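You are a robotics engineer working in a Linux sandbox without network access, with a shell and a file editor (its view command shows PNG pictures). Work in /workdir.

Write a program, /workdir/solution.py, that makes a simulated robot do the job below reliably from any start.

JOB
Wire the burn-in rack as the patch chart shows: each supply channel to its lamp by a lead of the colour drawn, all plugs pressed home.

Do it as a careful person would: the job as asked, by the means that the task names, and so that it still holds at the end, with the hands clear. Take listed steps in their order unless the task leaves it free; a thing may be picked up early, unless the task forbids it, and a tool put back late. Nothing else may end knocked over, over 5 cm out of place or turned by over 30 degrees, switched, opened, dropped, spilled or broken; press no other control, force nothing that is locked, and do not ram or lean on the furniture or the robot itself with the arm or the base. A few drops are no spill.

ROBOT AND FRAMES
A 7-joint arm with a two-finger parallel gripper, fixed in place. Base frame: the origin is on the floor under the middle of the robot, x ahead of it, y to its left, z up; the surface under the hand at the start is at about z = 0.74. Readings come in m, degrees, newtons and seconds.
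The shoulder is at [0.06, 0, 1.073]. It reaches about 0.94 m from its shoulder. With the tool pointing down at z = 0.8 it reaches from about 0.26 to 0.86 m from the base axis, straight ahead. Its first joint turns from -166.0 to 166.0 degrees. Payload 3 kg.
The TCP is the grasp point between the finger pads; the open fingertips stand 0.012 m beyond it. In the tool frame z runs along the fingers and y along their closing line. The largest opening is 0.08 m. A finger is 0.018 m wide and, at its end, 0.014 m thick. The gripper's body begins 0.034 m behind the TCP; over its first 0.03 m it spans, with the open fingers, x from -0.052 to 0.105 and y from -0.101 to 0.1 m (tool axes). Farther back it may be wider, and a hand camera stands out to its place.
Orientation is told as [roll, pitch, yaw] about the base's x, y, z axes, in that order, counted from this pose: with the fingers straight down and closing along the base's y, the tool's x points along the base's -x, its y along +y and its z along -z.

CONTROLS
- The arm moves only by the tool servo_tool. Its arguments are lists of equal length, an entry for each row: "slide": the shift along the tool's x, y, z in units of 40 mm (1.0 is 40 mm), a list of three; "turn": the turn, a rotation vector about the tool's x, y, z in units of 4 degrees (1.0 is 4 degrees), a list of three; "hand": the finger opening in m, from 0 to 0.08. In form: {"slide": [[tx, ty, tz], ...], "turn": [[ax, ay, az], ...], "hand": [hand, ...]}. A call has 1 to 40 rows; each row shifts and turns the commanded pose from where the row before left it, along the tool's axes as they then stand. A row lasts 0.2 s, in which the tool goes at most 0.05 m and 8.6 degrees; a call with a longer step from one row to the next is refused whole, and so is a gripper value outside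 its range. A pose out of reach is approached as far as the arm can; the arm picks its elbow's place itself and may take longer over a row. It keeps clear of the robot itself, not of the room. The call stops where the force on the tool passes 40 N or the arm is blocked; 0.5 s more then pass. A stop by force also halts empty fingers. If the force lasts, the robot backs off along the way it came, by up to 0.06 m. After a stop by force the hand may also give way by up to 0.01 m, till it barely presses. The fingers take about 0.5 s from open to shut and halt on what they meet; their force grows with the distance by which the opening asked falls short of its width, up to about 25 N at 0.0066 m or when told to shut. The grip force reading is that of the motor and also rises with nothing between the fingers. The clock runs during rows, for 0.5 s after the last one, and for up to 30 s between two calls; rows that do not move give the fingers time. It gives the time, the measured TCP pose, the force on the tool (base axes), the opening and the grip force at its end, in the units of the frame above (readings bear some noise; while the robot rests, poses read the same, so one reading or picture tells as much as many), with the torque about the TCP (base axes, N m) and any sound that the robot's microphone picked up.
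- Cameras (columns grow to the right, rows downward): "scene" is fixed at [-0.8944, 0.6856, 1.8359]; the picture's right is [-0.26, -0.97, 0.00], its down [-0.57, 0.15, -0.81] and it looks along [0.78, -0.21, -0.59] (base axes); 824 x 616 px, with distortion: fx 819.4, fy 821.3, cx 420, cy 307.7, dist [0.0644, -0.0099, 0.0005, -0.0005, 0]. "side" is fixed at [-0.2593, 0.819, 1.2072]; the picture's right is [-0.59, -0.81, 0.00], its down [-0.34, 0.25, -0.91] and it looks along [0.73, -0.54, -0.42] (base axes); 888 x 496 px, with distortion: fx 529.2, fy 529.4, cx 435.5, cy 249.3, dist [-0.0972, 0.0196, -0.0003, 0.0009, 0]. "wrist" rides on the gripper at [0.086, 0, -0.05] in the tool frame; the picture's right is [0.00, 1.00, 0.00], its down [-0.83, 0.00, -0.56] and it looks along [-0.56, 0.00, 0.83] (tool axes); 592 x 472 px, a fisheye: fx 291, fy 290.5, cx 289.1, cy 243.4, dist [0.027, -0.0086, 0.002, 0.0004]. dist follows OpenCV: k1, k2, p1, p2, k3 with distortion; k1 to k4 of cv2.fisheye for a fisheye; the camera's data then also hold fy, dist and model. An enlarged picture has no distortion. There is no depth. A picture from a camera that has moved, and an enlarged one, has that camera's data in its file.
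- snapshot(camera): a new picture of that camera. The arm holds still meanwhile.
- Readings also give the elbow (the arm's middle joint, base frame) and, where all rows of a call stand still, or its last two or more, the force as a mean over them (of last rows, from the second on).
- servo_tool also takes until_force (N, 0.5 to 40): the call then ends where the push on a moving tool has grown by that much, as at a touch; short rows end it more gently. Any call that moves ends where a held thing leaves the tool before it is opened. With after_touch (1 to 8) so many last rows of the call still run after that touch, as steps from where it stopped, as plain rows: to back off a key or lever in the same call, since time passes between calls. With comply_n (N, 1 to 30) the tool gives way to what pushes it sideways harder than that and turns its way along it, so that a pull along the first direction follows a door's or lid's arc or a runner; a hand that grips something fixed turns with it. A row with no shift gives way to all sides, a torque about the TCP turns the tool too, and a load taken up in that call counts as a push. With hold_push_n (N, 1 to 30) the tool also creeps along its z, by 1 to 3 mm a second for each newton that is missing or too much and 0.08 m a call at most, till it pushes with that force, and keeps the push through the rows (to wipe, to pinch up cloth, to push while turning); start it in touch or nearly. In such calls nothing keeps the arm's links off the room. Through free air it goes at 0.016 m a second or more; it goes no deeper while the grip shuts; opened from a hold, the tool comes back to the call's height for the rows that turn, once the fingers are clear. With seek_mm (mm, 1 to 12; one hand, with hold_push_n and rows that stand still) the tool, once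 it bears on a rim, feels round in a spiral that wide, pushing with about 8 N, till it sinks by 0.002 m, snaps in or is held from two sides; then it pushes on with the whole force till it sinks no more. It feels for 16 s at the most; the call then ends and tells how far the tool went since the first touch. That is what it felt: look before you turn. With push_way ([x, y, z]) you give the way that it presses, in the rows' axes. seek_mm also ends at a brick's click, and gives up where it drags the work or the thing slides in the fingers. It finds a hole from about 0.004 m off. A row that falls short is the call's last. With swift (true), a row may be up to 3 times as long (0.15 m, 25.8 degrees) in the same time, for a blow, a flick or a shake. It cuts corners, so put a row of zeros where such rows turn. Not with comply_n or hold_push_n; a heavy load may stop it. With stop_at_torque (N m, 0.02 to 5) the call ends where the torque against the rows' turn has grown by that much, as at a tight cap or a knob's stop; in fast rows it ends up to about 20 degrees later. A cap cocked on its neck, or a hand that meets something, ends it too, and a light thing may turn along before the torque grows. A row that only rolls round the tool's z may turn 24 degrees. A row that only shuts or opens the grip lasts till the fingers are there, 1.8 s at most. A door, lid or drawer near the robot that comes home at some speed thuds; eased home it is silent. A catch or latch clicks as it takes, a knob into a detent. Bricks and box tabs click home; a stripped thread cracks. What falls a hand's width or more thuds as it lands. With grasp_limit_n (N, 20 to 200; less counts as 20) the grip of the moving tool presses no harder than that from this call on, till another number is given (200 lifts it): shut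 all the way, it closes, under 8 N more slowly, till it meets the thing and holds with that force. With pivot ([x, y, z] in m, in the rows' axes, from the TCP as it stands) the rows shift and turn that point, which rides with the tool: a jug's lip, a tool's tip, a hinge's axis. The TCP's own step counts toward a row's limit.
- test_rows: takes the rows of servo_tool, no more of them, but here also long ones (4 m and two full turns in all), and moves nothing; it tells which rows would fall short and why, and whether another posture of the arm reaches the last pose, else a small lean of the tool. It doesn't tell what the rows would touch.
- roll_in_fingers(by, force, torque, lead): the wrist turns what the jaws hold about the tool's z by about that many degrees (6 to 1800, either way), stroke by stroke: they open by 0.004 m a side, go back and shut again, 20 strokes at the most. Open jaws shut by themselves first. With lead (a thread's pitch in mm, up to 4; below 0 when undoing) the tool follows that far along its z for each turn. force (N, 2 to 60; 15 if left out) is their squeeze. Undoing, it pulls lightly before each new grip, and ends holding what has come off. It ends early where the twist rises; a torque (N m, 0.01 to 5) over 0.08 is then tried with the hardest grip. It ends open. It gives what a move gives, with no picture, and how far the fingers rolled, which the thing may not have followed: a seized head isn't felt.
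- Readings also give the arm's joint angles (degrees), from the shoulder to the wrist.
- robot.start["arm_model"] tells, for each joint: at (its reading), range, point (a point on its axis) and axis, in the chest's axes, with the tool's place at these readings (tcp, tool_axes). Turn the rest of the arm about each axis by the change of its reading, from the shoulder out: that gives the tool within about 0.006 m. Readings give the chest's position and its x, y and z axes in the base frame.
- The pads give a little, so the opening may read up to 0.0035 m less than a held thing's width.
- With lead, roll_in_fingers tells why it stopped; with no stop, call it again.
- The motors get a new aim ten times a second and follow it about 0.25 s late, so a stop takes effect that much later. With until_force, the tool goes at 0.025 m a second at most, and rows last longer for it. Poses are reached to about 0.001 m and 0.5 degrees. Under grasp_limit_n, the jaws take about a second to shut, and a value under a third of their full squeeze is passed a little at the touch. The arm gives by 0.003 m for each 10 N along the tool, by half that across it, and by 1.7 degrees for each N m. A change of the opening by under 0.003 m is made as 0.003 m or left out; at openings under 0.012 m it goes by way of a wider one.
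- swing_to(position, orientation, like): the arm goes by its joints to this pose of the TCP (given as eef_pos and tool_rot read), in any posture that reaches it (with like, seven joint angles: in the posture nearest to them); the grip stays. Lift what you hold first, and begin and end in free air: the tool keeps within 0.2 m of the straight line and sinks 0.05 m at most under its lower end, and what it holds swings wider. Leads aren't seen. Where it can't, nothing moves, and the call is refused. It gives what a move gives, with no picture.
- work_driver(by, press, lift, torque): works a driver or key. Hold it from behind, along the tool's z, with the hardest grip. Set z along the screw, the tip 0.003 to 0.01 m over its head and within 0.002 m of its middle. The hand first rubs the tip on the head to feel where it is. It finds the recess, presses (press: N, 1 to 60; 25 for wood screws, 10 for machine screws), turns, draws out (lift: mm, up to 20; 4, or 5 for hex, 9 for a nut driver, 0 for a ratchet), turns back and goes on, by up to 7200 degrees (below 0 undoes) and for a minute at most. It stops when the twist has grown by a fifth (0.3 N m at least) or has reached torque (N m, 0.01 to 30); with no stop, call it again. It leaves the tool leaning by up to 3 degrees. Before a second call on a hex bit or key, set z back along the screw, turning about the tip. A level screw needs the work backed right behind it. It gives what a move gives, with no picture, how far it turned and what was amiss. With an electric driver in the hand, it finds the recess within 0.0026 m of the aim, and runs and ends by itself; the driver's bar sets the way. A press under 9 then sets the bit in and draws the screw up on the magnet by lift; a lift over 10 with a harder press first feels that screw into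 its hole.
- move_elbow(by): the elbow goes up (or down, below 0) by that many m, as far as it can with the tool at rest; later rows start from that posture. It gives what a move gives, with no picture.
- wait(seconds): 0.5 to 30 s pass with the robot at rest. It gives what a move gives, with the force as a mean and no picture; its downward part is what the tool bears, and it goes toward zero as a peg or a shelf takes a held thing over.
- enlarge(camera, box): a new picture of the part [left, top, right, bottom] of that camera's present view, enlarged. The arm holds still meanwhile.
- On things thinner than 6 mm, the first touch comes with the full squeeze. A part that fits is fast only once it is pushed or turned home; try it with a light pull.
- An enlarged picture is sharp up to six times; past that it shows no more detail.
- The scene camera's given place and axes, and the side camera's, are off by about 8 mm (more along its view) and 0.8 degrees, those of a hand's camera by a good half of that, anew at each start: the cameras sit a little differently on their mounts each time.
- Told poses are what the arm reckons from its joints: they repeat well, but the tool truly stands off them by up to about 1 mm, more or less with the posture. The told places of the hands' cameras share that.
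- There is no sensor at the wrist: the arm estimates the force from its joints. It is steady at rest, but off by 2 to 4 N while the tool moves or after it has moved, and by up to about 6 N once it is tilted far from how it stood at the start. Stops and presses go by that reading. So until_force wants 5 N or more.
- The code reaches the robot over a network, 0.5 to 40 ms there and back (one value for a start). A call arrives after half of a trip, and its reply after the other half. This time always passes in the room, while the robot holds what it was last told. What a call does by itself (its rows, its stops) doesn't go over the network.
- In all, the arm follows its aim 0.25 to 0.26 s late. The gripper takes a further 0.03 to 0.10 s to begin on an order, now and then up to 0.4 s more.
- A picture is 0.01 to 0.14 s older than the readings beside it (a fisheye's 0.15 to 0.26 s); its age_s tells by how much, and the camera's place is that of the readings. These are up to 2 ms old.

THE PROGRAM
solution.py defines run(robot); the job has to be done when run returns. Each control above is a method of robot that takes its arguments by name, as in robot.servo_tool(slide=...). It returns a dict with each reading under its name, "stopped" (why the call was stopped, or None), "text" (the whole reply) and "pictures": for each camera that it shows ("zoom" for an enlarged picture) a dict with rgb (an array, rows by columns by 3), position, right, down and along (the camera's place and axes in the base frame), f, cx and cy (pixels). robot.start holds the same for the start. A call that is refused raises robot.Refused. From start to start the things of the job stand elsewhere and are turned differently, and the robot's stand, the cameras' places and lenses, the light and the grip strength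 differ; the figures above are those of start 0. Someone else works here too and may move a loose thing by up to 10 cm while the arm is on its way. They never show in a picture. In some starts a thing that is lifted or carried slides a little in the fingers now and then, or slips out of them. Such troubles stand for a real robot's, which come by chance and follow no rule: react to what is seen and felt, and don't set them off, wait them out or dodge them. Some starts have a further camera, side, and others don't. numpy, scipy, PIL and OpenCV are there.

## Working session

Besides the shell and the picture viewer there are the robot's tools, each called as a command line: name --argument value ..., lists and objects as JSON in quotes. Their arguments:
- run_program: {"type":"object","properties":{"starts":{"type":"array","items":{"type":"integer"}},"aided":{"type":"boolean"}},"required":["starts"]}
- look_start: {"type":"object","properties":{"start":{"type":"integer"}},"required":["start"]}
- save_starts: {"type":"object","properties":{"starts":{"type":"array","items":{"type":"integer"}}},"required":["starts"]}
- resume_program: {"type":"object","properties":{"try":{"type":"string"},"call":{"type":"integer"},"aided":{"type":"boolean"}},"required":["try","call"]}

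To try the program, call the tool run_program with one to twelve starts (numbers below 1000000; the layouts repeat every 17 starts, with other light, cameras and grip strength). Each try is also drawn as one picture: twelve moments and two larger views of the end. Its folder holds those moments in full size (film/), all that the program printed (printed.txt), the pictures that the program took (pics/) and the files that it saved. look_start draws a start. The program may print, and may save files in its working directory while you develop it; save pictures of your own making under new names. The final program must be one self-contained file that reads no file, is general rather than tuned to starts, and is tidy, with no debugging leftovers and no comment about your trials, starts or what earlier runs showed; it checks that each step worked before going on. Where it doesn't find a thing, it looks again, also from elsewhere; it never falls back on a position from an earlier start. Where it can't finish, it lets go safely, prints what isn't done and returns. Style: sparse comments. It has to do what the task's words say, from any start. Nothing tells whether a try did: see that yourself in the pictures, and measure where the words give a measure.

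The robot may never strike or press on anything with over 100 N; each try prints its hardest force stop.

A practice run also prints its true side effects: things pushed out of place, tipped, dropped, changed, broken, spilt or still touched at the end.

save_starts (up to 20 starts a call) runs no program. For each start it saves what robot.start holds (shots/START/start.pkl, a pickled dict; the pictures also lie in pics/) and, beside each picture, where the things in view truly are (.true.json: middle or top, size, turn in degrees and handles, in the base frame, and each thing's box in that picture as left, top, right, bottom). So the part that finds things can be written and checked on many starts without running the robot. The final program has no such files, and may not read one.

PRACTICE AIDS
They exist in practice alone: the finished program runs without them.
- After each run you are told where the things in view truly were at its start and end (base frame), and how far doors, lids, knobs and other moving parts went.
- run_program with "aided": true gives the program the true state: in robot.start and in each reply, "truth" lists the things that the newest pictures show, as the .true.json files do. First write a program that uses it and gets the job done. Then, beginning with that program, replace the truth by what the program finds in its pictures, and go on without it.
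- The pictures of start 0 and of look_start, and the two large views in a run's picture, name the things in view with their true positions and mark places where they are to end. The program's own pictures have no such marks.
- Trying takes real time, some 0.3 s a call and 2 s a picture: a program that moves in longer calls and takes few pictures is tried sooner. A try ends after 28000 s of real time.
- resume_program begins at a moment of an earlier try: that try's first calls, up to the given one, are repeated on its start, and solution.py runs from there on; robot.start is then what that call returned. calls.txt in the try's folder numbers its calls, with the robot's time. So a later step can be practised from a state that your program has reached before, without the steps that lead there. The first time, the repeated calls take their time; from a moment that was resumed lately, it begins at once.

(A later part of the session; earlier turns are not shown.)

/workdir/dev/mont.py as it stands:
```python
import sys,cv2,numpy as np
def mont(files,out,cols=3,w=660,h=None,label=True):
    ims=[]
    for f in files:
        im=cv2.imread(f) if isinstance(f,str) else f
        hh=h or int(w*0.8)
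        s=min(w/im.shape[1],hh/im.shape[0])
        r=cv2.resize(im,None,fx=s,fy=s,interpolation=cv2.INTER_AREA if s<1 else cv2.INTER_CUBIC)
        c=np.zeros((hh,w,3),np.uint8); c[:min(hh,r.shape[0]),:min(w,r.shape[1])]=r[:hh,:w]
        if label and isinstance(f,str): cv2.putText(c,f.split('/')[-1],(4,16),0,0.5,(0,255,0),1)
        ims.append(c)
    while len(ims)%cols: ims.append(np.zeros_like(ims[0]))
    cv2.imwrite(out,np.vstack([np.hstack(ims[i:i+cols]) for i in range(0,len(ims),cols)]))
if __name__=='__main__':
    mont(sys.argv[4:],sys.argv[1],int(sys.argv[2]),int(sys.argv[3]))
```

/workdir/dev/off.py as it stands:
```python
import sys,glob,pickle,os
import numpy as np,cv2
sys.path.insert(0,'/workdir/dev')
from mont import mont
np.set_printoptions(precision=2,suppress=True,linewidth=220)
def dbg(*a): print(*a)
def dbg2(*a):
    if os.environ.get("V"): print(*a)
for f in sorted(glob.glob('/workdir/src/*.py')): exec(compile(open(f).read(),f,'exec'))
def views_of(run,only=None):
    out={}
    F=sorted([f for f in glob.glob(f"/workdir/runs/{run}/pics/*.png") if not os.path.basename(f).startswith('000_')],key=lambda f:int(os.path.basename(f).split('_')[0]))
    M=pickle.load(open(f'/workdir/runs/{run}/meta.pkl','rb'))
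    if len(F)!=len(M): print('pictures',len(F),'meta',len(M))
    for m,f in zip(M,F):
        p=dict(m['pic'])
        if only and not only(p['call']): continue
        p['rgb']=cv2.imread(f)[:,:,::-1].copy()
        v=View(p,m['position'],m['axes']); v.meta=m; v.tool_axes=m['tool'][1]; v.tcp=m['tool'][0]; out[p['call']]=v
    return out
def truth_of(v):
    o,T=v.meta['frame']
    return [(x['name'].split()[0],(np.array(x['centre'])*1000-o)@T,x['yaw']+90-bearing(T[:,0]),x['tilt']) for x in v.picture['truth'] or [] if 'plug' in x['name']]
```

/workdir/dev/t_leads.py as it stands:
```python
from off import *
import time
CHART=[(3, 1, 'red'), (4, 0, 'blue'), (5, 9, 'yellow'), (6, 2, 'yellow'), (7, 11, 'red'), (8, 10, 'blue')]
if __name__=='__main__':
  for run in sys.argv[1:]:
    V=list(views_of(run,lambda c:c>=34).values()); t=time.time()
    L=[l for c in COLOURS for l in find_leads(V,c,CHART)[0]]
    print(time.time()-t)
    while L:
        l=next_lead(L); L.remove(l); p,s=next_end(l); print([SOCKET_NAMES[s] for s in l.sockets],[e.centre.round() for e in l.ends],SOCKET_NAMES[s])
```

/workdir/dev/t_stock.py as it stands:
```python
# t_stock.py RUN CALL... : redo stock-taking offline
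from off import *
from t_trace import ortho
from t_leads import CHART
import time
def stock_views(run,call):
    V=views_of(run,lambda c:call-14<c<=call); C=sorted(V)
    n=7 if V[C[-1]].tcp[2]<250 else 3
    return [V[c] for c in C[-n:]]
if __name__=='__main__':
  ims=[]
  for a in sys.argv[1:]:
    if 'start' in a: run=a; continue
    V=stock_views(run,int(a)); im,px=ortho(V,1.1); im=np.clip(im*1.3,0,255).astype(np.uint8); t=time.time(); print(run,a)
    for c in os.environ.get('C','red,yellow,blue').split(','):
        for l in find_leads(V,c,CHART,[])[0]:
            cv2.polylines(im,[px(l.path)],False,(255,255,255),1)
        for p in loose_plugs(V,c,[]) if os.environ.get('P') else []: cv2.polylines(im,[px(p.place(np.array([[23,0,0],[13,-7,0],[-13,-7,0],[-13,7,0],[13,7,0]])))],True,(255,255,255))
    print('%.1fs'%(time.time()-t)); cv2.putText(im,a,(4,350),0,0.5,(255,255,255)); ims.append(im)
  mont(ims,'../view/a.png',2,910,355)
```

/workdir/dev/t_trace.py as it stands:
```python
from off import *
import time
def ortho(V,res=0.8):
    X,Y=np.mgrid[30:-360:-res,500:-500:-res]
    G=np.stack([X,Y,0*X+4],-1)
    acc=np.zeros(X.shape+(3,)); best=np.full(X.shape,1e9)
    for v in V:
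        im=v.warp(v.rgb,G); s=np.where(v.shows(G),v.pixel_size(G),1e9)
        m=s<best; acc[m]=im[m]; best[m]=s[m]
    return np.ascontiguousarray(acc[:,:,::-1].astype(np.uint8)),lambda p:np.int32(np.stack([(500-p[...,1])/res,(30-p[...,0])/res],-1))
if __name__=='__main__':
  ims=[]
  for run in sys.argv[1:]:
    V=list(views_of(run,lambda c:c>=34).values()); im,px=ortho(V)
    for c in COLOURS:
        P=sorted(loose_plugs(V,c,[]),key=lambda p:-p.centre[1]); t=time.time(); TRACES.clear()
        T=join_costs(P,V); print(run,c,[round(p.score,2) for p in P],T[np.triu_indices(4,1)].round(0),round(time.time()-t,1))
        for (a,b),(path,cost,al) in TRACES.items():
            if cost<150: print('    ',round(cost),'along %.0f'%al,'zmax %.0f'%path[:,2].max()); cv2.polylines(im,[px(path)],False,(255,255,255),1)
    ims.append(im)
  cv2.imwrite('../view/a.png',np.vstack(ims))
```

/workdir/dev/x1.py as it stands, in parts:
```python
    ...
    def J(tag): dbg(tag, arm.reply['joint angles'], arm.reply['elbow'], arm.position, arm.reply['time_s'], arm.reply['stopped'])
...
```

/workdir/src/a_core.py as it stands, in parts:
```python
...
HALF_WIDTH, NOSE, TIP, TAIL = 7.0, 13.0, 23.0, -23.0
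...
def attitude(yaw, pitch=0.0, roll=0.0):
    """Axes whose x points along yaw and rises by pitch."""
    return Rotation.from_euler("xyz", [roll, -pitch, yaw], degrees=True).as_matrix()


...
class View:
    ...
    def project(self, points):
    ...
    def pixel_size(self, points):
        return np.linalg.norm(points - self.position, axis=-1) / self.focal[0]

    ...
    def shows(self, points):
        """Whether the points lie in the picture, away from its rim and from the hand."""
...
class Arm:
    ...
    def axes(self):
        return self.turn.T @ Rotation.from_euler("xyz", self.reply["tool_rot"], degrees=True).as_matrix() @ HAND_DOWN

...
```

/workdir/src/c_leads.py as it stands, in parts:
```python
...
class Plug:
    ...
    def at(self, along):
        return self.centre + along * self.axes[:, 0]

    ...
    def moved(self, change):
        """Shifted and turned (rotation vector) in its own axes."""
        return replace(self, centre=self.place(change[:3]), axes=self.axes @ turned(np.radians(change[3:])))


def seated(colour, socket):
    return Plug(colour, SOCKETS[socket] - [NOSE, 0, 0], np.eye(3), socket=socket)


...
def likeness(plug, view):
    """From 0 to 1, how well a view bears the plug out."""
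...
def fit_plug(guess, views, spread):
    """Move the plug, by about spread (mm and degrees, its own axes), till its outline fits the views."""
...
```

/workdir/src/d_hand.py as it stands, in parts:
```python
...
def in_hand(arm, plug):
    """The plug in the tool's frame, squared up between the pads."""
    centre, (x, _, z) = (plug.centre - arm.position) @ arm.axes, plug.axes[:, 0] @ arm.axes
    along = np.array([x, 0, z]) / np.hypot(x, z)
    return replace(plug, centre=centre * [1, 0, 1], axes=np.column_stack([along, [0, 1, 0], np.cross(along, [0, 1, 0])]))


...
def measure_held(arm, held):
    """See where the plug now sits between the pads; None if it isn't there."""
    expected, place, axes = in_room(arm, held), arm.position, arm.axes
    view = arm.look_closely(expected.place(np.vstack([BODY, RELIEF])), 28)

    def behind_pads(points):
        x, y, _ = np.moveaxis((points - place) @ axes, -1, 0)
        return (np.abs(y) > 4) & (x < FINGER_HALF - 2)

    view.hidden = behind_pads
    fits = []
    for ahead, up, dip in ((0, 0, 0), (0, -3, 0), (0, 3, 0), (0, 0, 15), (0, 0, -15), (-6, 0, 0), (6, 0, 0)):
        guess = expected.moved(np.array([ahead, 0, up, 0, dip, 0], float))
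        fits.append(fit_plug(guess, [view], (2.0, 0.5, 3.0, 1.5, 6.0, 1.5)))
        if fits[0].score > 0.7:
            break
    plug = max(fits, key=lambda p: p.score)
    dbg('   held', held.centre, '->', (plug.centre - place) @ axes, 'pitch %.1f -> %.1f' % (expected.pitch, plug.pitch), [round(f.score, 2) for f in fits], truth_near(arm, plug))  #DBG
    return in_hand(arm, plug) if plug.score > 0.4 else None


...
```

run_program --starts '[4,5]' --aided true

```text
start 4: the program ran to its end; ended at 258 s after 183 calls; force stops 0; side effects: none; picture: runs/009_start4/film.png
truly, at the start (base frame, m): red patch lead middle [0.159, 0.404, 0.743]; red plug middle [0.237, 0.505, 0.747], turned -52.0 degrees; red plug middle [0.276, 0.456, 0.747], turned -52.0 degrees; blue patch lead middle [0.279, 0.356, 0.743]; blue plug middle [0.352, 0.461, 0.747], turned -49.0 degrees; blue plug middle [0.393, 0.415, 0.747], turned -49.0 degrees; yellow patch lead middle [0.348, 0.25, 0.743]; yellow plug middle [0.442, 0.338, 0.747], turned -61.0 degrees; yellow plug middle [0.472, 0.283, 0.747], turned -61.0 degrees; yellow patch lead middle [0.481, 0.085, 0.744]; yellow plug middle [0.511, 0.212, 0.747], turned -28.0 degrees; yellow plug middle [0.558, 0.178, 0.747], turned -21.0 degrees; red patch lead middle [0.58, 0.075, 0.744]; red plug middle [0.639, 0.189, 0.747], turned -42.0 degrees; red plug middle [0.685, 0.147, 0.747], turned -43.0 degrees; blue patch lead middle [0.587, -0.007, 0.746]
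truly, at the end (base frame, m): red patch lead middle [0.159, 0.404, 0.743]; red plug middle [0.237, 0.505, 0.747], turned -52.0 degrees; red plug middle [0.276, 0.456, 0.747], turned -52.0 degrees; blue patch lead middle [0.279, 0.356, 0.743]; blue plug middle [0.352, 0.461, 0.747], turned -49.0 degrees; blue plug middle [0.393, 0.415, 0.747], turned -49.0 degrees; yellow patch lead middle [0.348, 0.25, 0.743]; yellow plug middle [0.442, 0.338, 0.747], turned -61.0 degrees; yellow plug middle [0.472, 0.283, 0.747], turned -61.0 degrees; yellow patch lead middle [0.492, 0.165, 0.751]; yellow plug middle [0.534, 0.338, 0.781], turned -45.0 degrees; yellow plug middle [0.563, 0.178, 0.747], turned -2.0 degrees; red patch lead middle [0.58, 0.076, 0.744]; red plug middle [0.639, 0.189, 0.747], turned -41.0 degrees; red plug middle [0.685, 0.147, 0.747], turned -43.0 degrees; blue patch lead middle [0.587, -0.007, 0.745]

start 5: the program ran to its end; ended at 251 s after 183 calls; force stops 0; side effects: none; picture: runs/009_start5/film.png
truly, at the start (base frame, m): red patch lead middle [0.304, 0.465, 0.743]; red plug middle [0.305, 0.593, 0.747], turned -15.0 degrees; red plug middle [0.365, 0.578, 0.747], turned -15.0 degrees; blue patch lead middle [0.395, 0.263, 0.745]; blue plug middle [0.431, 0.383, 0.747], turned -33.0 degrees; blue plug middle [0.487, 0.356, 0.747], turned -30.0 degrees; yellow patch lead middle [0.44, 0.314, 0.743]; yellow plug middle [0.529, 0.405, 0.747], turned -59.0 degrees; yellow plug middle [0.562, 0.353, 0.747], turned -58.0 degrees; yellow patch lead middle [0.536, 0.211, 0.743]; yellow plug middle [0.614, 0.311, 0.747], turned -51.0 degrees; yellow plug middle [0.652, 0.263, 0.747], turned -55.0 degrees; red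 patch lead middle [0.54, 0.09, 0.743]; red plug middle [0.558, 0.225, 0.747], turned -15.0 degrees; red plug middle [0.608, 0.187, 0.747], turned -19.0 degrees; blue patch lead middle [0.666, 0.075, 0.743]
truly, at the end (base frame, m): red patch lead middle [0.304, 0.465, 0.743]; red plug middle [0.305, 0.593, 0.747], turned -15.0 degrees; red plug middle [0.365, 0.578, 0.747], turned -15.0 degrees; blue patch lead middle [0.397, 0.262, 0.744]; blue plug middle [0.433, 0.382, 0.747], turned -26.0 degrees; blue plug middle [0.487, 0.356, 0.747], turned -30.0 degrees; yellow patch lead middle [0.484, 0.328, 0.751]; yellow plug middle [0.529, 0.407, 0.747], turned -65.0 degrees; yellow plug middle [0.636, 0.38, 0.782], turned -45.0 degrees; yellow patch lead middle [0.536, 0.211, 0.743]; yellow plug middle [0.614, 0.311, 0.747], turned -51.0 degrees; yellow plug middle [0.652, 0.263, 0.747], turned -55.0 degrees; red patch lead middle [0.54, 0.09, 0.743]; red plug middle [0.558, 0.225, 0.747], turned -15.0 degrees; red plug middle [0.608, 0.187, 0.747], turned -19.0 degrees; blue patch lead middle [0.666, 0.075, 0.743]
```

```bash
cd /workdir; cut -c1-190 runs/009_start4/log.txt | sed 's/ t=[0-9/]*//; s/  */ /g' | head -125; grep signs runs/009_start5/log.txt
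```

```text
 #1 to [470. 230. 220.] err [ 0.1 -0.5 0. ] yaw 26 F [-1. 0. 1.] gap 79.9 J 31 -8 -2 151 -3 21 6 
 #3 to [-130 0 170] err [ 0.8 0.2 -0.1] yaw -0 F [-1. -0. -1.] gap 79.9 J 33 2 -2 142 0 34 -14 
 #5 to [-120 190 130] err [-0.9 0.6 -0.3] yaw 30 F [ 1. -2. -0.] gap 79.9 J 42 7 13 150 19 8 -37 
 #7 to [-120 220 130] err [ 0. 0.2 -0.1] yaw -30 F [ 1. -0. 0.] gap 79.9 J 81 8 -24 147 -25 15 67 
 #9 to [-150 0 170] err [-0.3 0.2 -0.5] yaw 0 F [-2. 1. -1.] gap 79.9 J 130 48 -90 158 137 50 -110 
 #11 to [-120 -220 130] err [-1.2 -0.3 -0.7] yaw 30 F [-1. 1. -1.] gap 79.9 J 75 61 -77 120 84 72 -116 
 #13 to [-120 -190 130] err [-0.3 0.7 -0.2] yaw -30 F [-0. -1. -0.] gap 79.9 J 89 66 -79 128 90 58 -55 
 #15 to [-130 0 180] err [-0.5 0.1 -0.2] yaw 7 F [-2. 1. -2.] gap 79.9 J 108 47 -90 138 81 79 -77 
 #17 to [-130 0 180] err [0.4 0.1 0.2] yaw -7 F [-0. -0. -1.] gap 79.9 J 133 76 -86 146 82 48 -51 
 #19 to [-100 0 100] err [-0.1 0.3 -0.4] yaw 0 F [-1. -0. 0.] gap 79.9 J 112 66 -78 134 87 61 -65 
survey [ 1.61 -1.54 -5.74 0.1 -0.18 -0.33 2.75 -0.22 0.49 0.55] [2 5 7 6 7 6 7 7 6 7 5 2] 0.3103560847272435
 #21 to [-110. 252.2 150. ] err [0.4 0.4 0. ] yaw -0 F [ 0. -1. -1.] gap 79.9 J 131 21 -57 145 66 4 -31 
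 #23 to [-110. 0.2 150. ] err [-0.8 -0. 0. ] yaw -0 F [-0. 1. -2.] gap 79.9 J 96 15 -57 143 82 13 -80 
 #25 to [-110. -251.8 150. ] err [-0.3 0. 0.3] yaw -0 F [ 0. 1. -1.] gap 79.9 J 61 35 -58 121 79 42 -94 
 #27 to [ 0 0 360] err [-0.5 0.7 -0.2] yaw -0 F [-1. -0. 0.] gap 79.9 J 123 28 -97 121 49 46 -44 
signs [0.99 1. 0.98 0.99 0.98 0.97] [0.35 0.54 0.55 0.15 0.67 0.64]
signs [0.99 1. 0.97 1. 0.99 0.98] [ 0.68 -0.06 0.67 0.55 0.73 0.67]
[(3, 1, 'red'), (4, 0, 'blue'), (5, 9, 'yellow'), (6, 2, 'yellow'), (7, 11, 'red'), (8, 10, 'blue')]
 #29 to [-130 0 270] err [-0.2 -0.7 0.4] yaw 0 F [ 0. -1. -1.] gap 79.9 J 117 34 -94 124 29 76 -38 
mid [117.9, 34.9, -94.2, 124.3, 29.2, 76.1, -38.0] [0.0499, 0.1939, 1.335] [-130.19 -0.7 270.41] 39.4 None
elbow up [121.7, 12.8, -92.5, 125.8, 9.0, 69.5, -21.6] [0.0951, 0.1001, 1.3819] [-130.19 -0.98 270.41] 40.6 None
time_s: 40.6
eef_pos: [0.4691, 0.2413, 1.0109]
tool_rot: [0.0, 14.8, 44.9]
contact_force: [-0.2, 0.3, -1.7]
wrist_torque: [-0.02, -0.15, 0.17]
finger_gap: 0.0799
grip_force: 0.0
joint angles: [121.7, 12.8, -92.5, 125.8, 9.0, 69.5, -21.6]
elbow: [0.0951, 0.1001, 1.3819]
out of reach, approached as far as the arm can: row 1
chest position: [0.0002, -0.0, 1.073]
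chest axes: [[1.0, 0.0, 0.0], [0.0, 1.0, 0.0001], [0.0, -0.0001, 1.0]]
 #31 to [-130 220 270] err [-0.9 0.3 0.6] yaw 0 F [ 1. -1. 0.] gap 79.9 J 145 21 -93 125 23 73 -6 
 #32 to [-130 -220 270] err [ 0.2 -0.5 -0.1] yaw 0 F [ 0. 0. -2.] gap 79.9 J 68 29 -65 106 17 73 -48 
 #33 to [-130 0 270] err [-0.2 0.6 0.3] yaw 0 F [-1. -0. -1.] gap 79.9 J 122 9 -92 125 5 69 -18 
 #34 to [-100 300 80] err [-0.2 0.4 0.4] yaw -0 F [-0. -1. 1.] gap 79.9 J 114 29 -40 136 52 13 -15 
 #35 to [-40 365 80] err [0.5 0.4 0.3] yaw -0 F [-1. -0. -1.] gap 79.9 J 114 40 -41 120 48 22 -5 
 #36 to [-100 -300 80] err [0.9 0.2 1.7] yaw 0 F [-1. -0. -1.] gap 79.9 J 41 43 -40 108 61 39 -82 
 #37 to [ -40 -365 80] err [0.9 0.4 0.3] yaw 0 F [ 0. 0. -2.] gap 79.9 J 32 55 -38 86 56 47 -74 
 #38 to [-130 0 270] err [ 0.6 -0.1 1.1] yaw 0 F [-1. -1. -1.] gap 79.9 J 120 17 -92 125 13 70 -25 
swing [40.3, -0.1, -8.3, 125.5, -3.7, 69.4, -11.6] [0.13, 0.0431, 1.3889] [-129.48 0.29 270.71] 63.0 None
time_s: 63.0
eef_pos: [0.4687, 0.2427, 1.0112]
tool_rot: [0.0, 15.1, 45.2]
contact_force: [1.6, 0.5, -0.5]
wrist_torque: [-0.04, 0.17, -0.08]
finger_gap: 0.0799
grip_force: 0.0
joint angles: [40.3, -0.1, -8.3, 125.5, -3.7, 69.4, -11.6]
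elbow: [0.13, 0.0431, 1.3889]
chest position: [0.0001, 0.0001, 1.073]
chest axes: [[1.0, 0.0, 0.0], [0.0, 1.0, 0.0], [0.0, 0.0, 1.0]]
 #40 to [-130 220 270] err [-1.1 -0.2 -0.2] yaw 0 F [-1. -1. 0.] gap 79.9 J 51 0 5 126 3 69 9 
 #41 to [-130 -220 270] err [-0.6 -0.5 0.5] yaw -0 F [ 1. 0. -1.] gap 79.9 J 25 14 -15 107 -5 71 -32 
 #42 to [-130 0 270] err [-0.8 -0.6 -0.5] yaw -0 F [ 1. -0. 1.] gap 79.9 J 36 0 -4 126 -3 68 -11 
 #43 to [-100 300 80] err [-0.9 0.1 0.5] yaw 0 F [-1. -0. -0.] gap 79.9 J 71 20 -7 140 -19 6 38 
 #44 to [-40 365 80] err [-0.6 0.2 0.3] yaw 0 F [-1. -2. -1.] gap 79.9 J 72 29 -3 123 -16 14 39 
 #45 to [-100 -300 80] err [-0.8 0. -1.2] yaw -0 F [-1. -0. -0.] gap 79.9 J -19 36 22 113 -8 22 -39 
 #46 to [ -40 -365 80] err [-0.5 0.3 -0.7] yaw -0 F [-1. -0. -2.] gap 79.9 J -14 48 20 90 -9 33 -40 
 #47 to [-130 0 270] err [-0.3 -0.3 0.8] yaw -0 F [ 1. -2. -1.] gap 79.9 J 2 0 28 125 -3 69 -11 
 #48 to [-130 -220 270] err [-0.2 -0.9 -0.1] yaw 0 F [-1. 1. -1.] gap 79.9 J -5 15 18 106 -13 72 -26 
 #50 to [-130 0 270] err [0.2 0.3 0.3] yaw 0 F [-1. -0. 0.] gap 79.9 J 4 0 27 125 -3 69 -11 
 #52 to [-130 220 270] err [0.2 0.5 0.7] yaw 0 F [ 1. -0. -1.] gap 79.9 J 16 0 39 126 3 69 9 
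STOCK 53 elbow [0.101, 0.0669, 1.3901] [16.6, -0.8, 39.8, 126.2, 3.6, 69.2, 9.7]
 red ['-114,286,7/-6 0.87', '-43,-219,7/2 0.87', '-106,348,7/-6 0.86', '-46,-158,7/2 0.84'] [40, 620, 620]
 yellow ['-120,-51,7/16 0.84', '-111,-108,7/23 0.83', '-81,85,7/-15 0.81', '-98,26,7/-16 0.81'] [29, 606, 606]
 blue ['-57,236,7/-3 0.89', '-79,-306,7/-25 0.89', '-61,174,7/-3 0.89', '-154,-336,6/-23 0.89'] [35, 621, 621]
 #54 to [-20.2 -51.4 170. ] err [-0.5 -0.2 -0.4] yaw 0 F [1. 0. 0.] gap 79.9 J 5 29 26 103 -18 66 -4 
 #56 to [-85.2 18.6 140. ] err [-0.2 0.2 -0.2] yaw 0 F [-0. 1. -0.] gap 79.9 J 1 14 31 134 -12 33 -2 
 #58 to [ -85.2 -121.4 140. ] err [-0.6 0.4 0.3] yaw -0 F [-1. 2. -0.] gap 79.9 J -6 20 25 125 -14 37 -15 
 #60 to [-120.2 -51.4 80. ] err [-0.2 0.8 0.5] yaw 0 F [-1. -0. 1.] gap 79.9 J -1 20 23 140 -18 16 -7 
 inspect 61 [-119.75 -51.16 7.24] yaw 17 pitch 1 [0.87, 0.84, 0.78, 0.89] TRUTH off [1.5 0.2 0.7] yaw 0 tilt 90
 #62 to [-137.2 -56.6 72. ] err [ 0.5 -0.1 -0.1] yaw 17 F [-1. 1. 1.] gap 26.3 J -17 23 33 145 -20 4 -29 
 #63 to [-122.6 -52.1 15.7] err [ 0.1 0. -0.9] yaw 17 F [-0. 0. 1.] gap 26.3 J -3 33 19 140 -22 -2 -26 
 #64 to [-122.6 -52. 15.2] err [ 0.1 -0.1 -0.4] yaw 17 F [-0. 0. 0.] gap 13.4 J -4 33 20 140 -22 -1 -26 
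 #65 to [-122.6 -52.1 72. ] err [ 0.5 -0.1 -0.8] yaw 17 F [-1. 0. -2.] gap 13.4 J -15 24 33 143 -19 5 -28 
 #66 to [-37.8 21. 72. ] err [ 0.6 -0.3 -0.6] yaw -0 F [-0. 0. 0.] gap 13.4 J 19 26 12 132 -16 7 0 
 #67 to [-37.8 21. 49.6] err [-0.1 0. 0.1] yaw -0 F [-0. 1. -1.] gap 13.4 J 21 30 10 131 -17 5 1 
 held [-0.85 0. 8.08] -> [-0.94 0.15 8.09] pitch 0.2 -> 3.0 [0.91] TRUTH off [1.5 0.3 1.6] yaw -0 tilt 93
 #69 to [-28.5 21. 49.8] err [-0.2 -0.1 -0.2] yaw -0 F [-1. 0. -1.] gap 13.4 J 21 30 11 128 -16 11 1 
 #70 to [-22.5 21. 49.8] err [-0.5 0.4 0.6] yaw 0 F [-4. -0. 0.] gap 13.4 J 21 31 11 127 -16 11 1 
 tip [ 2.47 21.44 42.52] TRUTH off [ 1.1 -0.2 1. ] yaw -0 tilt 90
 #72 to [-19.5 21. 49.8] err [-2.2 0.3 0.3] yaw 0 F [-11. 1. 3.] gap 13.4 J 21 31 11 127 -16 11 1 
 tip [ 3.75 21.37 42.22] TRUTH off [1.6 0.4 0.7] yaw 0 tilt 90
 #74 to [-17.5 21. 49.8] err [-2.7 0. 0.6] yaw 0 F [-12. 2. 3.] gap 13.4 J 21 31 11 126 -16 11 1 
 tip [ 5.3 21.09 42.52] TRUTH off [ 1.1 -0.6 1. ] yaw 0 tilt 90
 #76 to [-16.5 21. 49.8] err [-3.1 -0. 0.7] yaw 0 F [-14. 2. 4.] gap 13.4 J 21 31 11 126 -16 12 1 
 tip [ 5.92 21.02 42.58] TRUTH off [1. 0.1 1.1] yaw 0 tilt 90
 #78 to [-15.5 21. 49.8] err [-3.8 0.1 0.6] yaw 0 F [-15. 2. 4.] gap 13.4 J 21 31 11 126 -16 12 1 
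 tip [ 6.21 21.16 42.48] TRUTH off [1.3 0.2 1. ] yaw 0 tilt 90
 #80 to [-14.5 21. 49.8] err [-1.4 0.2 0.4] yaw 0 F [-10. 1. 2.] gap 13.4 J 21 32 11 126 -16 12 1 snap 
 tip [ 9.62 21.3 42.32] TRUTH off [ 1.1 -0.3 0.8] yaw 0 tilt 90
 #82 to [-13.5 21. 49.8] err [-1.6 0.2 0.6] yaw 0 F [-10. 1. 2.] gap 13.4 J 21 32 11 125 -16 12 1 
 tip [10.39 21.23 42.52] TRUTH off [1.2 0.3 1. ] yaw 0 tilt 90
 #84 to [-12.5 21. 49.8] err [-2.5 0.2 0.6] yaw 0 F [-12. 1. 2.] gap 13.4 J 21 32 11 125 -16 12 1 
 tip [10.46 21.26 42.52] TRUTH off [1.3 0.4 1. ] yaw 0 tilt 90
 #86 to [-11.5 21. 49.8] err [-3.5 0.2 0.6] yaw 0 F [-16. 1. 4.] gap 13.4 J 21 32 11 125 -16 12 1 
 tip [10.45 21.3 42.48] TRUTH off [1.3 0.4 1. ] yaw 0 tilt 90
 #88 to [-10.5 21. 49.8] err [-4.5 0.2 0.6] yaw 0 F [-19. 0. 4.] gap 13.4 J 21 32 11 125 -16 12 1 
 tip [10.45 21.26 42.48] TRUTH off [1.3 0.4 1. ] yaw 0 tilt 90
 #90 to [-9.5 21. 49.8] err [-5.5 0.2 0.6] yaw 0 F [-23. 1. 5.] gap 13.4 J 21 32 11 125 -16 12 1 
 tip [10.51 21.19 42.43] TRUTH off [1.3 0.3 1. ] yaw 0 tilt 90
 #92 to [-11.5 21. 49.8] err [-3.5 0.2 0.6] yaw 0 F [-16. 1. 3.] gap 13.4 J 21 32 11 125 -16 12 1 
 tip [10.52 21.19 42.48] TRUTH off [1.3 0.3 1. ] yaw 0 tilt 90
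 #94 to [-13.5 21. 49.8] err [-1.5 0.2 0.6] yaw 0 F [-12. 1. 0.] gap 13.4 J 21 32 11 125 -16 12 1 
 tip [10.45 21.26 42.48] TRUTH off [1.3 0.4 1. ] yaw 0 tilt 90
 #96 to [-15.5 21. 49.8] err [0.5 0.2 0.5] yaw 0 F [-5. 1. -1.] gap 13.4 J 21 32 11 125 -16 12 1 
 tip [10.48 21.3 42.47] TRUTH off [1.3 0.4 0.9] yaw 0 tilt 90
 #98 to [-16.5 21. 49.8] err [1.4 0.2 0.5] yaw 0 F [-0. 1. -3.] gap 13.4 J 21 32 11 125 -16 12 1 
 tip [10.42 21.23 42.51] TRUTH off [1.2 0.3 1. ] yaw 0 tilt 90
 #100 to [-17.5 21. 49.8] err [2.4 0.2 0.4] yaw 0 F [ 3. 0. -2.] gap 13.4 J 21 32 11 126 -16 11 1 
 tip [10.45 21.21 42.5 ] TRUTH off [1.3 0.3 0.9] yaw 0 tilt 90
 #102 to [-18.5 21. 49.8] err [0.2 0. 0.5] yaw 0 F [ 7. 0. -1.] gap 13.4 J 21 31 11 126 -16 11 1 
 tip [ 7.19 21.02 42.6 ] TRUTH off [0.8 0.1 1. ] yaw -0 tilt 90
 #104 to [-19.5 21. 49.8] err [-2.1 0.2 0.6] yaw 0 F [3. 3. 1.] gap 13.4 J 21 31 11 127 -16 11 1 
 tip [ 3.93 21.2 42.66] TRUTH off [ 1.1 -0.4 1.1] yaw 0 tilt 90
 #106 to [-20.5 21. 49.8] err [-1. 0.1 0.7] yaw 0 F [-1. 4. 2.] gap 13.4 J 21 31 11 127 -16 11 1 
 tip [ 3.99 21.16 42.71] TRUTH off [ 1.2 -0.5 1.2] yaw 0 tilt 90
 #108 to [-21.5 21. 49.8] err [-0. 0.2 0.7] yaw -0 F [-0. 2. 3.] gap 13.4 J 21 31 11 127 -16 11 1 
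 tip [ 3.96 21.14 42.62] TRUTH off [ 1.1 -0.4 1.1] yaw -0 tilt 90
 #110 to [-18.5 21. 49.8] err [-2.5 0.2 0.8] yaw -0 F [-7. 3. 5.] gap 13.4 J 21 31 11 126 -16 12 1 
 tip [ 4.5 21.21 42.63] TRUTH off [1. 0.4 1.2] yaw -0 tilt 90
 #112 to [-16.5 21. 49.8] err [-3.5 0.2 0.5] yaw -0 F [-11. 3. 6.] gap 13.4 J 21 31 11 126 -15 12 1 
 tip [ 5.47 21.21 42.29] TRUTH off [ 1.2 -0.3 0.9] yaw -0 tilt 90
signs [0.98 0.97 0.98 0.98 0.96 0.98] [0.33 0.55 0.54 0.14 0.6  0.69]
signs [0.98 0.97 0.99 0.97 0.99 0.98] [ 0.68 -0.03  0.67  0.6   0.68  0.71]
```

```bash
cd /workdir; for s in 4 5; do cut -c1-190 runs/009_start$s/log.txt | sed 's/ t=[0-9/]*//; s/  */ /g' | sed -n '126,$p' | grep "yellow \[\|PRESS\|tip\|snap\|pop" | cut -c1-150; done; ls runs/009_start4/pics/*zoom.png | tail -5; python - <<'EOF'
import cv2,sys,glob
sys.path.insert(0,'dev')
from mont import mont
F=[]
for s in (4,5): F+=sorted(glob.glob(f'runs/009_start{s}/pics/*zoom.png'))[-4:]
mont(F,'view/a.png',4,400,400)
EOF
```

```text
 tip [ 5.88 21.21 42.24] TRUTH off [0.9 0.4 0.9] yaw -0 tilt 90
 tip [ 6.45 21.02 42.34] TRUTH off [1.5 0.2 1. ] yaw -0 tilt 90
 yellow ['3-5.1 0.48', '-107,-113,7/42 0.81', '-80,85,7/-15 0.80', '-97,26,7/-16 0.76'] [17, 605, 606]
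 yellow ['3-4.9 0.47', '-107,-113,7/42 0.80', '-80,86,7/-16 0.80', '-97,26,7/-16 0.75'] [1, 605, 606]
 tip [ 74.73 21.49 152.04] 
 tip [ 39.51 21.3 156.71] 
PRESS 3 [-13. 21. 42.]
 yellow ['3-2.5 0.73', '-80,86,7/-16 0.81', '-107,-113,7/42 0.80', '-97,26,7/-16 0.76'] [1, 605, 606]
 yellow ['3-2.0 0.70', '-80,85,7/-15 0.80', '-107,-113,7/42 0.80', '-97,26,7/-16 0.76'] [-5, 605, 606]
 tip [ 73.99 21.35 152.91] 
 tip [ 39.02 21.79 156.11] 
 tip [ 7.64 -20.99 42.07] TRUTH off [-0.8 -0. 0.7] yaw 0 tilt 91
 tip [ 8.91 -21.13 42.17] TRUTH off [-0.9 -0.2 0.8] yaw 0 tilt 91
 yellow ['4-1.4 0.83', '-83,-115,6/-10 0.74', '-69,72,6/-19 0.74', '-77,-54,6/-6 0.70'] [79, 605, 605]
 yellow ['-69,72,7/-20 0.74', '-84,-115,6/-9 0.73', '-77,-54,6/-6 0.70'] [3, 303, 304]
 tip [ -3.08 -114.16 165.87] 
 tip [ 37.44 -20.69 155.81] 
PRESS 4 [-13. -21. 42.]
 yellow ['4-1.1 0.82', '-84,-115,6/-10 0.75', '-69,72,7/-19 0.72', '-76,-54,6/-5 0.72'] [79, 605, 605]
 yellow ['-69,72,6/-19 0.74', '-84,-115,6/-10 0.72', '-76,-54,6/-6 0.70'] [3, 303, 304]
 tip [ -3.93 -117.56 165.87] 
 tip [ 37.75 -20.92 155.44] 
runs/009_start4/pics/085_zoom.png
runs/009_start4/pics/168_zoom.png
runs/009_start4/pics/171_zoom.png
runs/009_start4/pics/209_zoom.png
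runs/009_start4/pics/212_zoom.png
```

View /workdir/view/a.png

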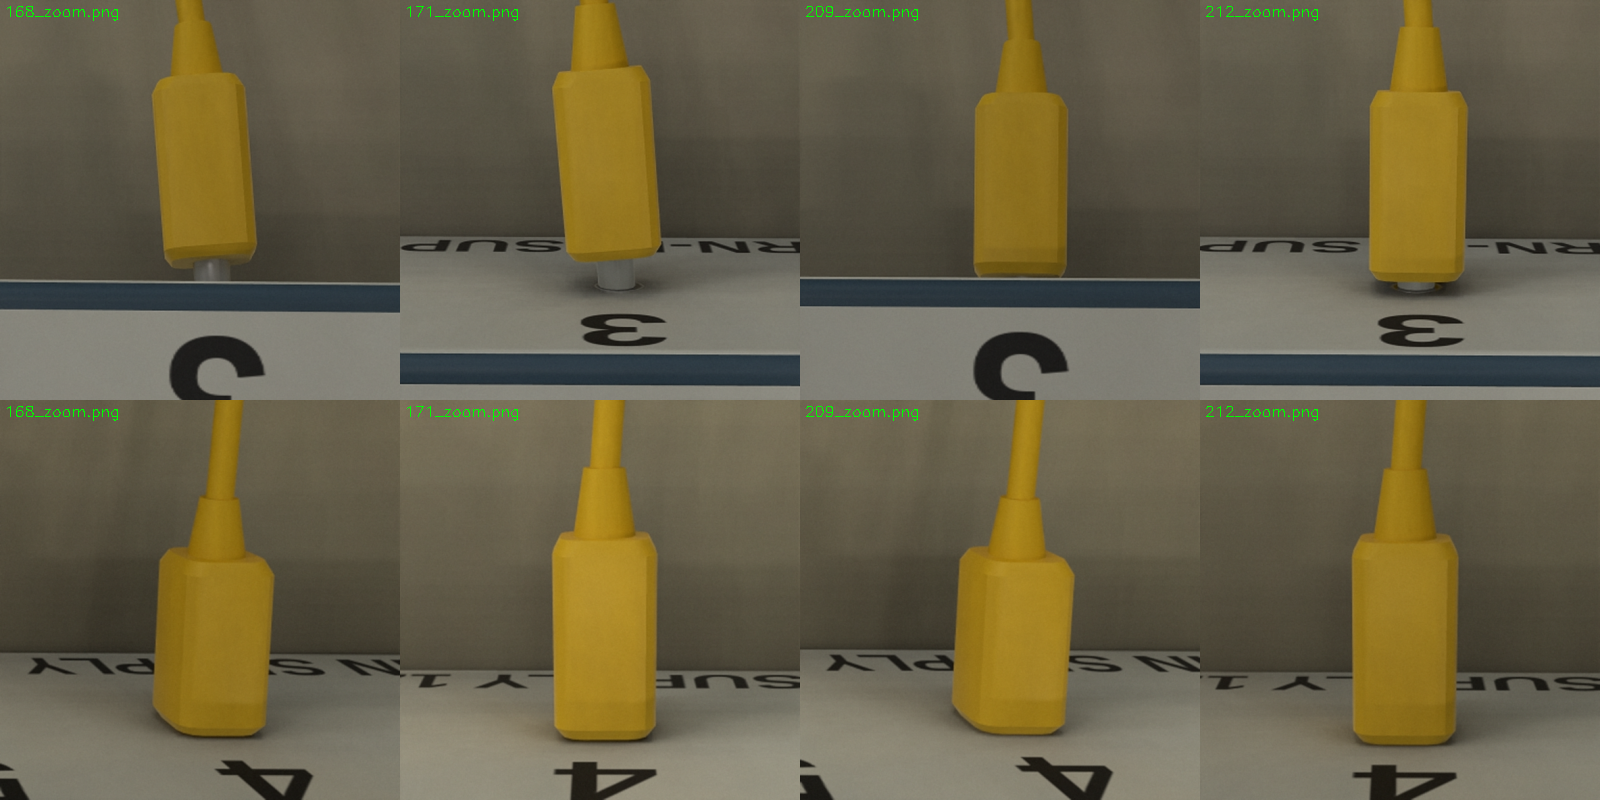

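```bash
cd /workdir/dev; grep STOCK ../runs/009_start5/log.txt | cut -c1-12; grep -A14 "yellow \['4-1.4" ../runs/009_start5/log.txt | cut -c1-150; cat > t_x.py <<'EOF'
from off import *
from t_stock import stock_views
V=stock_views('009_start5',int(sys.argv[1]))
g=seated('yellow',6)
p=fit_plug(g,V,(4.0, 0.7, 0.7, 10.0, 3.0, 3.0)); print(p.centre,p.score,p.at(TIP))
ims=[]
for v in V:
    print(v.position,v.shows(g.at(-NOSE)),v.shows(g.at(NOSE)),v.pixel_size(g.centre),likeness(p,v),likeness(g,v))
    u=v.project(g.centre).astype(int); im=np.pad(v.rgb[:,:,::-1],((200,200),(200,200),(0,0)))
    ims.append(im[u[1]+170:u[1]+230,u[0]+170:u[0]+230])
mont(ims,'../view/a.png',7,240,240)
EOF
python t_x.py $(grep STOCK ../runs/009_start5/log.txt | sed -n 3p | cut -d' ' -f2)
```

```text
STOCK 53 elb
STOCK 126 el
STOCK 140 el
STOCK 163 el
STOCK 177 el
   yellow ['4-1.4 0.83', '-83,-115,6/-10 0.74', '-69,72,6/-19 0.74', '-77,-54,6/-6 0.70'] [79, 605, 605]
   blue ['-109,-337,6/-26 0.84', '-135,66,6/15 0.81', '-81,-282,7/-23 0.77', '-155,123,7/18 0.77'] [29, 616, 616]
  #127 t=168/246 to [-190  330  220] err [0.4 0.2 1. ] yaw 0 F [-2. -0.  2.] gap 21.5 J 34 16 33 114 -3 65 25  
  #129 t=170/249 to [-110  200  210] err [ 0.  -0.1 -0.1] yaw 0 F [-3.  1.  2.] gap 21.5 J 28 24 26 104 -8 69 13  
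  #131 t=172/252 to [-200   70  200] err [ 0.  -0.1 -0.6] yaw 0 F [-1. -0.  3.] gap 21.5 J 17 9 23 126 -5 60 -1  
  #133 t=174/255 to [-110    0  210] err [-0.8  0.1  0.3] yaw -0 F [-2. -0.  1.] gap 21.5 J 16 23 19 103 -10 69 -3  
  #135 t=175/258 to [-200  -70  200] err [-0.2  0.1  0.1] yaw -0 F [-1. -1.  2.] gap 21.5 J 9 13 16 119 -9 61 -12  
  #137 t=177/260 to [-110 -200  210] err [-0.2  0.  -0.2] yaw 0 F [-3.  2.  0.] gap 21.5 J 8 35 12 84 -14 75 -20  
  #139 t=179/264 to [-190 -330  220] err [ 0.6 -0.4  0.1] yaw -0 F [-3.  0.  1.] gap 21.5 J 0 35 8 82 -14 74 -33  
STOCK 140 elbow [0.3089, 0.0091, 1.284] [-0.8, 35.1, 8.4, 82.8, -14.5, 74.9, -33.0]
   red ['-65,310,6/29 0.89', '-97,363,7/30 0.86', '-169,-138,6/25 0.86', '-178,-75,6/30 0.83'] [-10, 618, 618]
   yellow ['-69,72,7/-20 0.74', '-84,-115,6/-9 0.73', '-77,-54,6/-6 0.70'] [3, 303, 304]
   blue ['-136,66,6/14 0.85', '-109,-337,6/-25 0.84', '-81,-282,6/-23 0.83', '-155,123,6/18 0.83'] [4, 616, 616]
  #141 t=192/282 to [ 60. -21. 175.] err [-77.3 -93.2  13.5] yaw 0 F [-2. -0.  2.] gap 21.5 J 25 69 8 26 -15 109 -16  FAILED None
  tip [  -3.08 -114.16  165.87] 
[-13. -21.  42.] 0.0 [ 10. -21.  42.]
[-261.36  329.06  282.76] False False 1.691155981133966 0.0 0.0
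[-181.36  199.06  271.76] True False 1.236935092950957 0.7161753105137952 0.7161753105137952
[-271.99   69.2   261.56] False False 1.2072325283029925 0.0 0.0
[-182.65    0.08  272.05] True False 0.9849454715827385 0.635006451333767 0.635006451333767
[-272.35  -70.18  261.76] False False 1.1803265957889124 0.0 0.0
[-181.97 -201.37  271.56] True False 1.1591637895616915 0.48282231029612604 0.48282231029612604
[-261.57 -331.36  281.86] False False 1.5957744250289674 0.0 0.0
```

View /workdir/view/a.png

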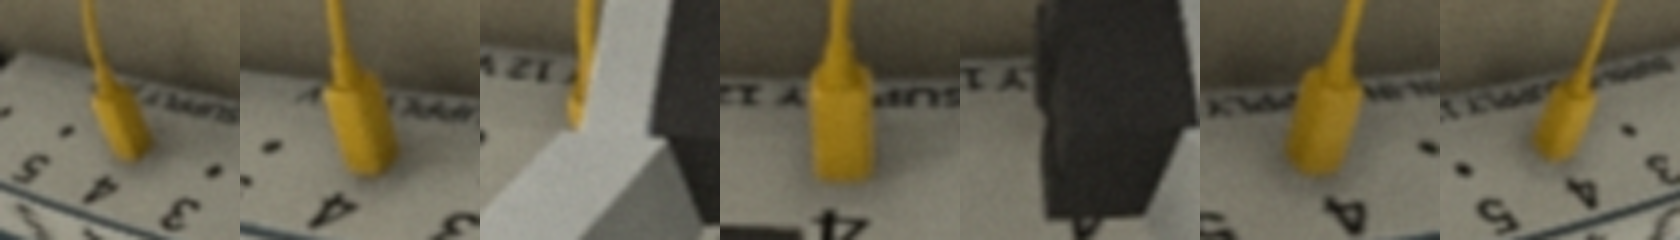

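```bash
cd /workdir; python - <<'EOF'
def sub(f, a, b):
    s=open(f).read(); assert s.count(a)==1, (f,a); open(f,'w').write(s.replace(a,b))
def between(f, a, b, new):
    s=open(f).read(); i=s.index(a); j=s.index(b,i) if b else len(s); open(f,'w').write(s[:i]+new+s[j:])
A='src/a_core.py'; B='src/b_rack.py'; C='src/c_leads.py'; D='src/d_hand.py'; E='src/e_job.py'
between(D,'    fits = []\n','    plug = max(fits','''    fits = []
    for ahead, (up, dip) in itertools.product((0, 5, -5, 10), ((0, 0), (-3, 0), (3, 0), (0, 15), (0, -15))):
        guess = expected.moved(np.array([ahead, 0, up, 0, dip, 0], float))
        fits.append(fit_plug(guess, [view], (2.0, 0.5, 3.0, 1.5, 6.0, 1.5)))
        if fits[-1].score > 0.78:
            break
''')
EOF
cd dev; cat > t_held.py <<'EOF'
# t_held.py RUN [CALL...] : redo the measurements of held plugs
from off import *
import off
class Arm0:
    def __init__(s,v): s.v=v; s.position,s.axes=v.meta['tool']
    def look_closely(s,*a): return s.v
def tn(arm,plug):
    T=[t for t in truth_of(arm.v)]
    if not T: return ''
    t=min(T,key=lambda t:np.linalg.norm(t[1]-plug.centre)); return 'off %s dpitch %.0f'%(np.round(plug.centre-t[1],1),plug.pitch-(t[3]-90)) if np.linalg.norm(t[1]-plug.centre)<15 else ''
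off.truth_near=tn
for run in sys.argv[1:]:
    log=open(f'../runs/{run}/log.txt').read().split('\n'); J=[]
    for k,l in enumerate(log):
        if l.startswith('CONNECT'): colour=l.split()[1]
        if l.startswith('   held'):
            n=[float(x) for x in re.findall(r'-?\d+\.?\d*',l)]; J.append((int(log[k-1].split()[0][1:])+1,colour,n))
    V=views_of(run,lambda c:c in [j[0] for j in J])
    for call,colour,n in J:
        arm=Arm0(V[call]); p=Plug(colour,arm.position+arm.axes@n[:3],attitude(0,n[6])); print(call,end=' ')
        measure_held(arm,in_hand(arm,p))
EOF
python t_held.py 008_start2 008_start6 | sed 's/  */ /g' | cut -c1-250
```

```text
43 held [-0.81 -0. 8.98] -> [-0.36 1.04 8.65] pitch 0.0 -> -2.8 [0.79] off [0.4 1.4 1.2] dpitch -1
71 held [-0.31 -0. 8.9 ] -> [-0.15 0.99 8.6 ] pitch 0.1 -> -1.4 [0.84] off [1.1 1.4 1.1] dpitch -0
99 held [-0.88 -0. 8.25] -> [-0.52 1.09 7.85] pitch 0.1 -> -2.6 [0.86] off [-0.2 1.4 1.5] dpitch -2
128 held [-0.63 -0. 8.31] -> [-0.34 1.05 7.72] pitch 0.1 -> -1.8 [0.88] off [-0.5 1.4 0.9] dpitch -1
157 held [-0.07 0. 9.15] -> [-0.98 1.15 9.18] pitch 0.1 -> 3.7 [0.76, 0.76, 0.75, 0.68, 0.8] 
185 held [-0.9 0. 9.18] -> [-0.98 0.92 8.97] pitch -0.1 -> -2.1 [0.84] 
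236 held [0.32 0. 9.39] -> [-0.6 0.74 6.34] pitch 0.0 -> -6.5 [0.55, 0.4, 0.53, 0.47, 0.3, 0.43, 0.49, 0.37, 0.0, 0.28, 0.44, 0.37, 0.53, 0.45, 0.26, 0.0, 0.0, 0.0, 0.0, 0.0] off [-8.2 0.2 3.6] dpitch -6
241 held [-0.45 0. 6.11] -> [-4.5 0.6 8.32] pitch 0.1 -> -0.1 [0.56, 0.58, 0.53, 0.35, 0.58, 0.61, 0.53, 0.59, 0.35, 0.54, 0.56, 0.54, 0.5, 0.36, 0.5, 0.0, 0.0, 0.0, 0.0, 0.0] off [-4.2 0.8 2.5] dpitch -4
246 held [-1.11 0. 6.23] -> [-1.51 0.56 6.44] pitch -0.2 -> 0.2 [0.58, 0.58, 0.53, 0.42, 0.54, 0.0, 0.0, 0.0, 0.43, 0.0, 0.54, 0.53, 0.47, 0.37, 0.53, 0.0, 0.0, 0.0, 0.0, 0.0] off [-7.1 0.2 2.9] dpitch -6
251 held [-1.46 -0. 6.41] -> [-1.62 0.56 6.7 ] pitch 0.2 -> -1.4 [0.59, 0.59, 0.54, 0.38, 0.58, 0.0, 0.0, 0.0, 0.37, 0.0, 0.51, 0.53, 0.51, 0.38, 0.57, 0.0, 0.0, 0.0, 0.25, 0.0] off [-6.9 0.8 3. ] dpitch -5
256 held [-1.63 0. 6.71] -> [-1.91 0.49 6.76] pitch -0.4 -> 1.0 [0.59, 0.61, 0.51, 0.45, 0.59, 0.0, 0.0, 0.0, 0.48, 0.0, 0.5, 0.56, 0.48, 0.42, 0.54, 0.0, 0.0, 0.0, 0.0, 0.0] off [-7. 0.7 2.9] dpitch -6
261 held [-1.91 -0. 6.76] -> [-1.64 0.58 6.63] pitch -0.1 -> 0.3 [0.61, 0.61, 0.54, 0.4, 0.58, 0.0, 0.0, 0.0, 0.41, 0.0, 0.56, 0.55, 0.5, 0.36, 0.55, 0.0, 0.0, 0.0, 0.0, 0.0] off [-6.2 0.9 2.3] dpitch -6
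291 held [-0.92 -0. 9.05] -> [-0.47 1.12 8.39] pitch 0.1 -> -0.4 [0.84] off [-0.7 1.3 1.3] dpitch -0
321 held [ 0.23 0. 12.86] -> [-4.35 1.02 12.03] pitch 0.0 -> 1.9 [0.68, 0.36, 0.68, 0.62, 0.12, 0.7, 0.52, 0.8] off [0.5 0.9 0.6] dpitch -1
351 held [-1.59 -0. 8.04] -> [-1.38 1. 7.6 ] pitch 0.0 -> 0.1 [0.82] off [-0. 1.2 0.6] dpitch -1
379 held [-0.87 0. 8.37] -> [-0.37 1.13 7.65] pitch 0.1 -> -1.5 [0.83] off [-0.9 1.1 0.9] dpitch -2
407 held [0.2 0. 8.34] -> [0.8 1. 7.57] pitch -0.0 -> 0.1 [0.8] off [-1.3 0.8 1.4] dpitch -2
436 held [0.22 0. 8.4 ] -> [1.5 1.32 7.57] pitch -0.1 -> 1.2 [0.8] off [-0.1 1.3 1.8] dpitch 2
43 held [-0.67 0. 8.62] -> [-1.17 0.42 8.49] pitch -0.1 -> -1.5 [0.89] off [ 1.4 -0.1 1. ] dpitch -1
71 held [-0.3 0. 8.9] -> [-1.19 0.5 8.79] pitch 0.1 -> -0.0 [0.88] off [2. 0.1 1.3] dpitch 1
173 held [0.07 0. 8.87] -> [-0.25 0.52 8.68] pitch 0.1 -> -1.3 [0.85] off [1. 0.1 0.7] dpitch 1
201 held [-1.05 -0. 9.39] -> [-1.05 0.45 9.27] pitch 0.0 -> 1.6 [0.91] off [ 1.4 -0.1 1.4] dpitch 2
232 held [-0.44 -0. 8.64] -> [-0.38 0.45 8.79] pitch -0.0 -> 0.5 [0.94] off [ 1. -0.1 1.3] dpitch 0
236 held [-0.38 0. 8.79] -> [-0.34 0.67 8.71] pitch -0.1 -> 0.1 [0.89] off [0.8 0.9 1.6] dpitch 0
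265 held [-0. 0. 13.36] -> [-1.46 0.44 13.63] pitch -0.1 -> -0.5 [0.93] off [ 1. -0. 1.1] dpitch 0
293 held [-0.49 0. 9.74] -> [-0.94 0.35 9.37] pitch 0.1 -> 0.2 [0.9] off [ 1.8 -0.2 1.3] dpitch 0
321 held [-0.25 -0. 8.28] -> [-0.47 0.43 8.07] pitch -0.1 -> -0.7 [0.9] off [1.5 0. 1.7] dpitch 0
349 held [-1.18 0. 9.89] -> [-1.12 0.46 9.85] pitch 0.1 -> 3.2 [0.92] 
378 held [-0.95 0. 9.41] -> [-1.31 0.34 9.61] pitch 0.1 -> -0.9 [0.89] 
409 held [-0.64 0. 8.96] -> [-1.04 0.45 9.65] pitch -0.0 -> -0.6 [0.89] off [0.2 0.2 1.5] dpitch 0
439 held [-0.72 -0. 8.94] -> [-0.45 0.46 8.14] pitch 0.2 -> -0.9 [0.91] off [-0.7 -0. 1.8] dpitch -1
```

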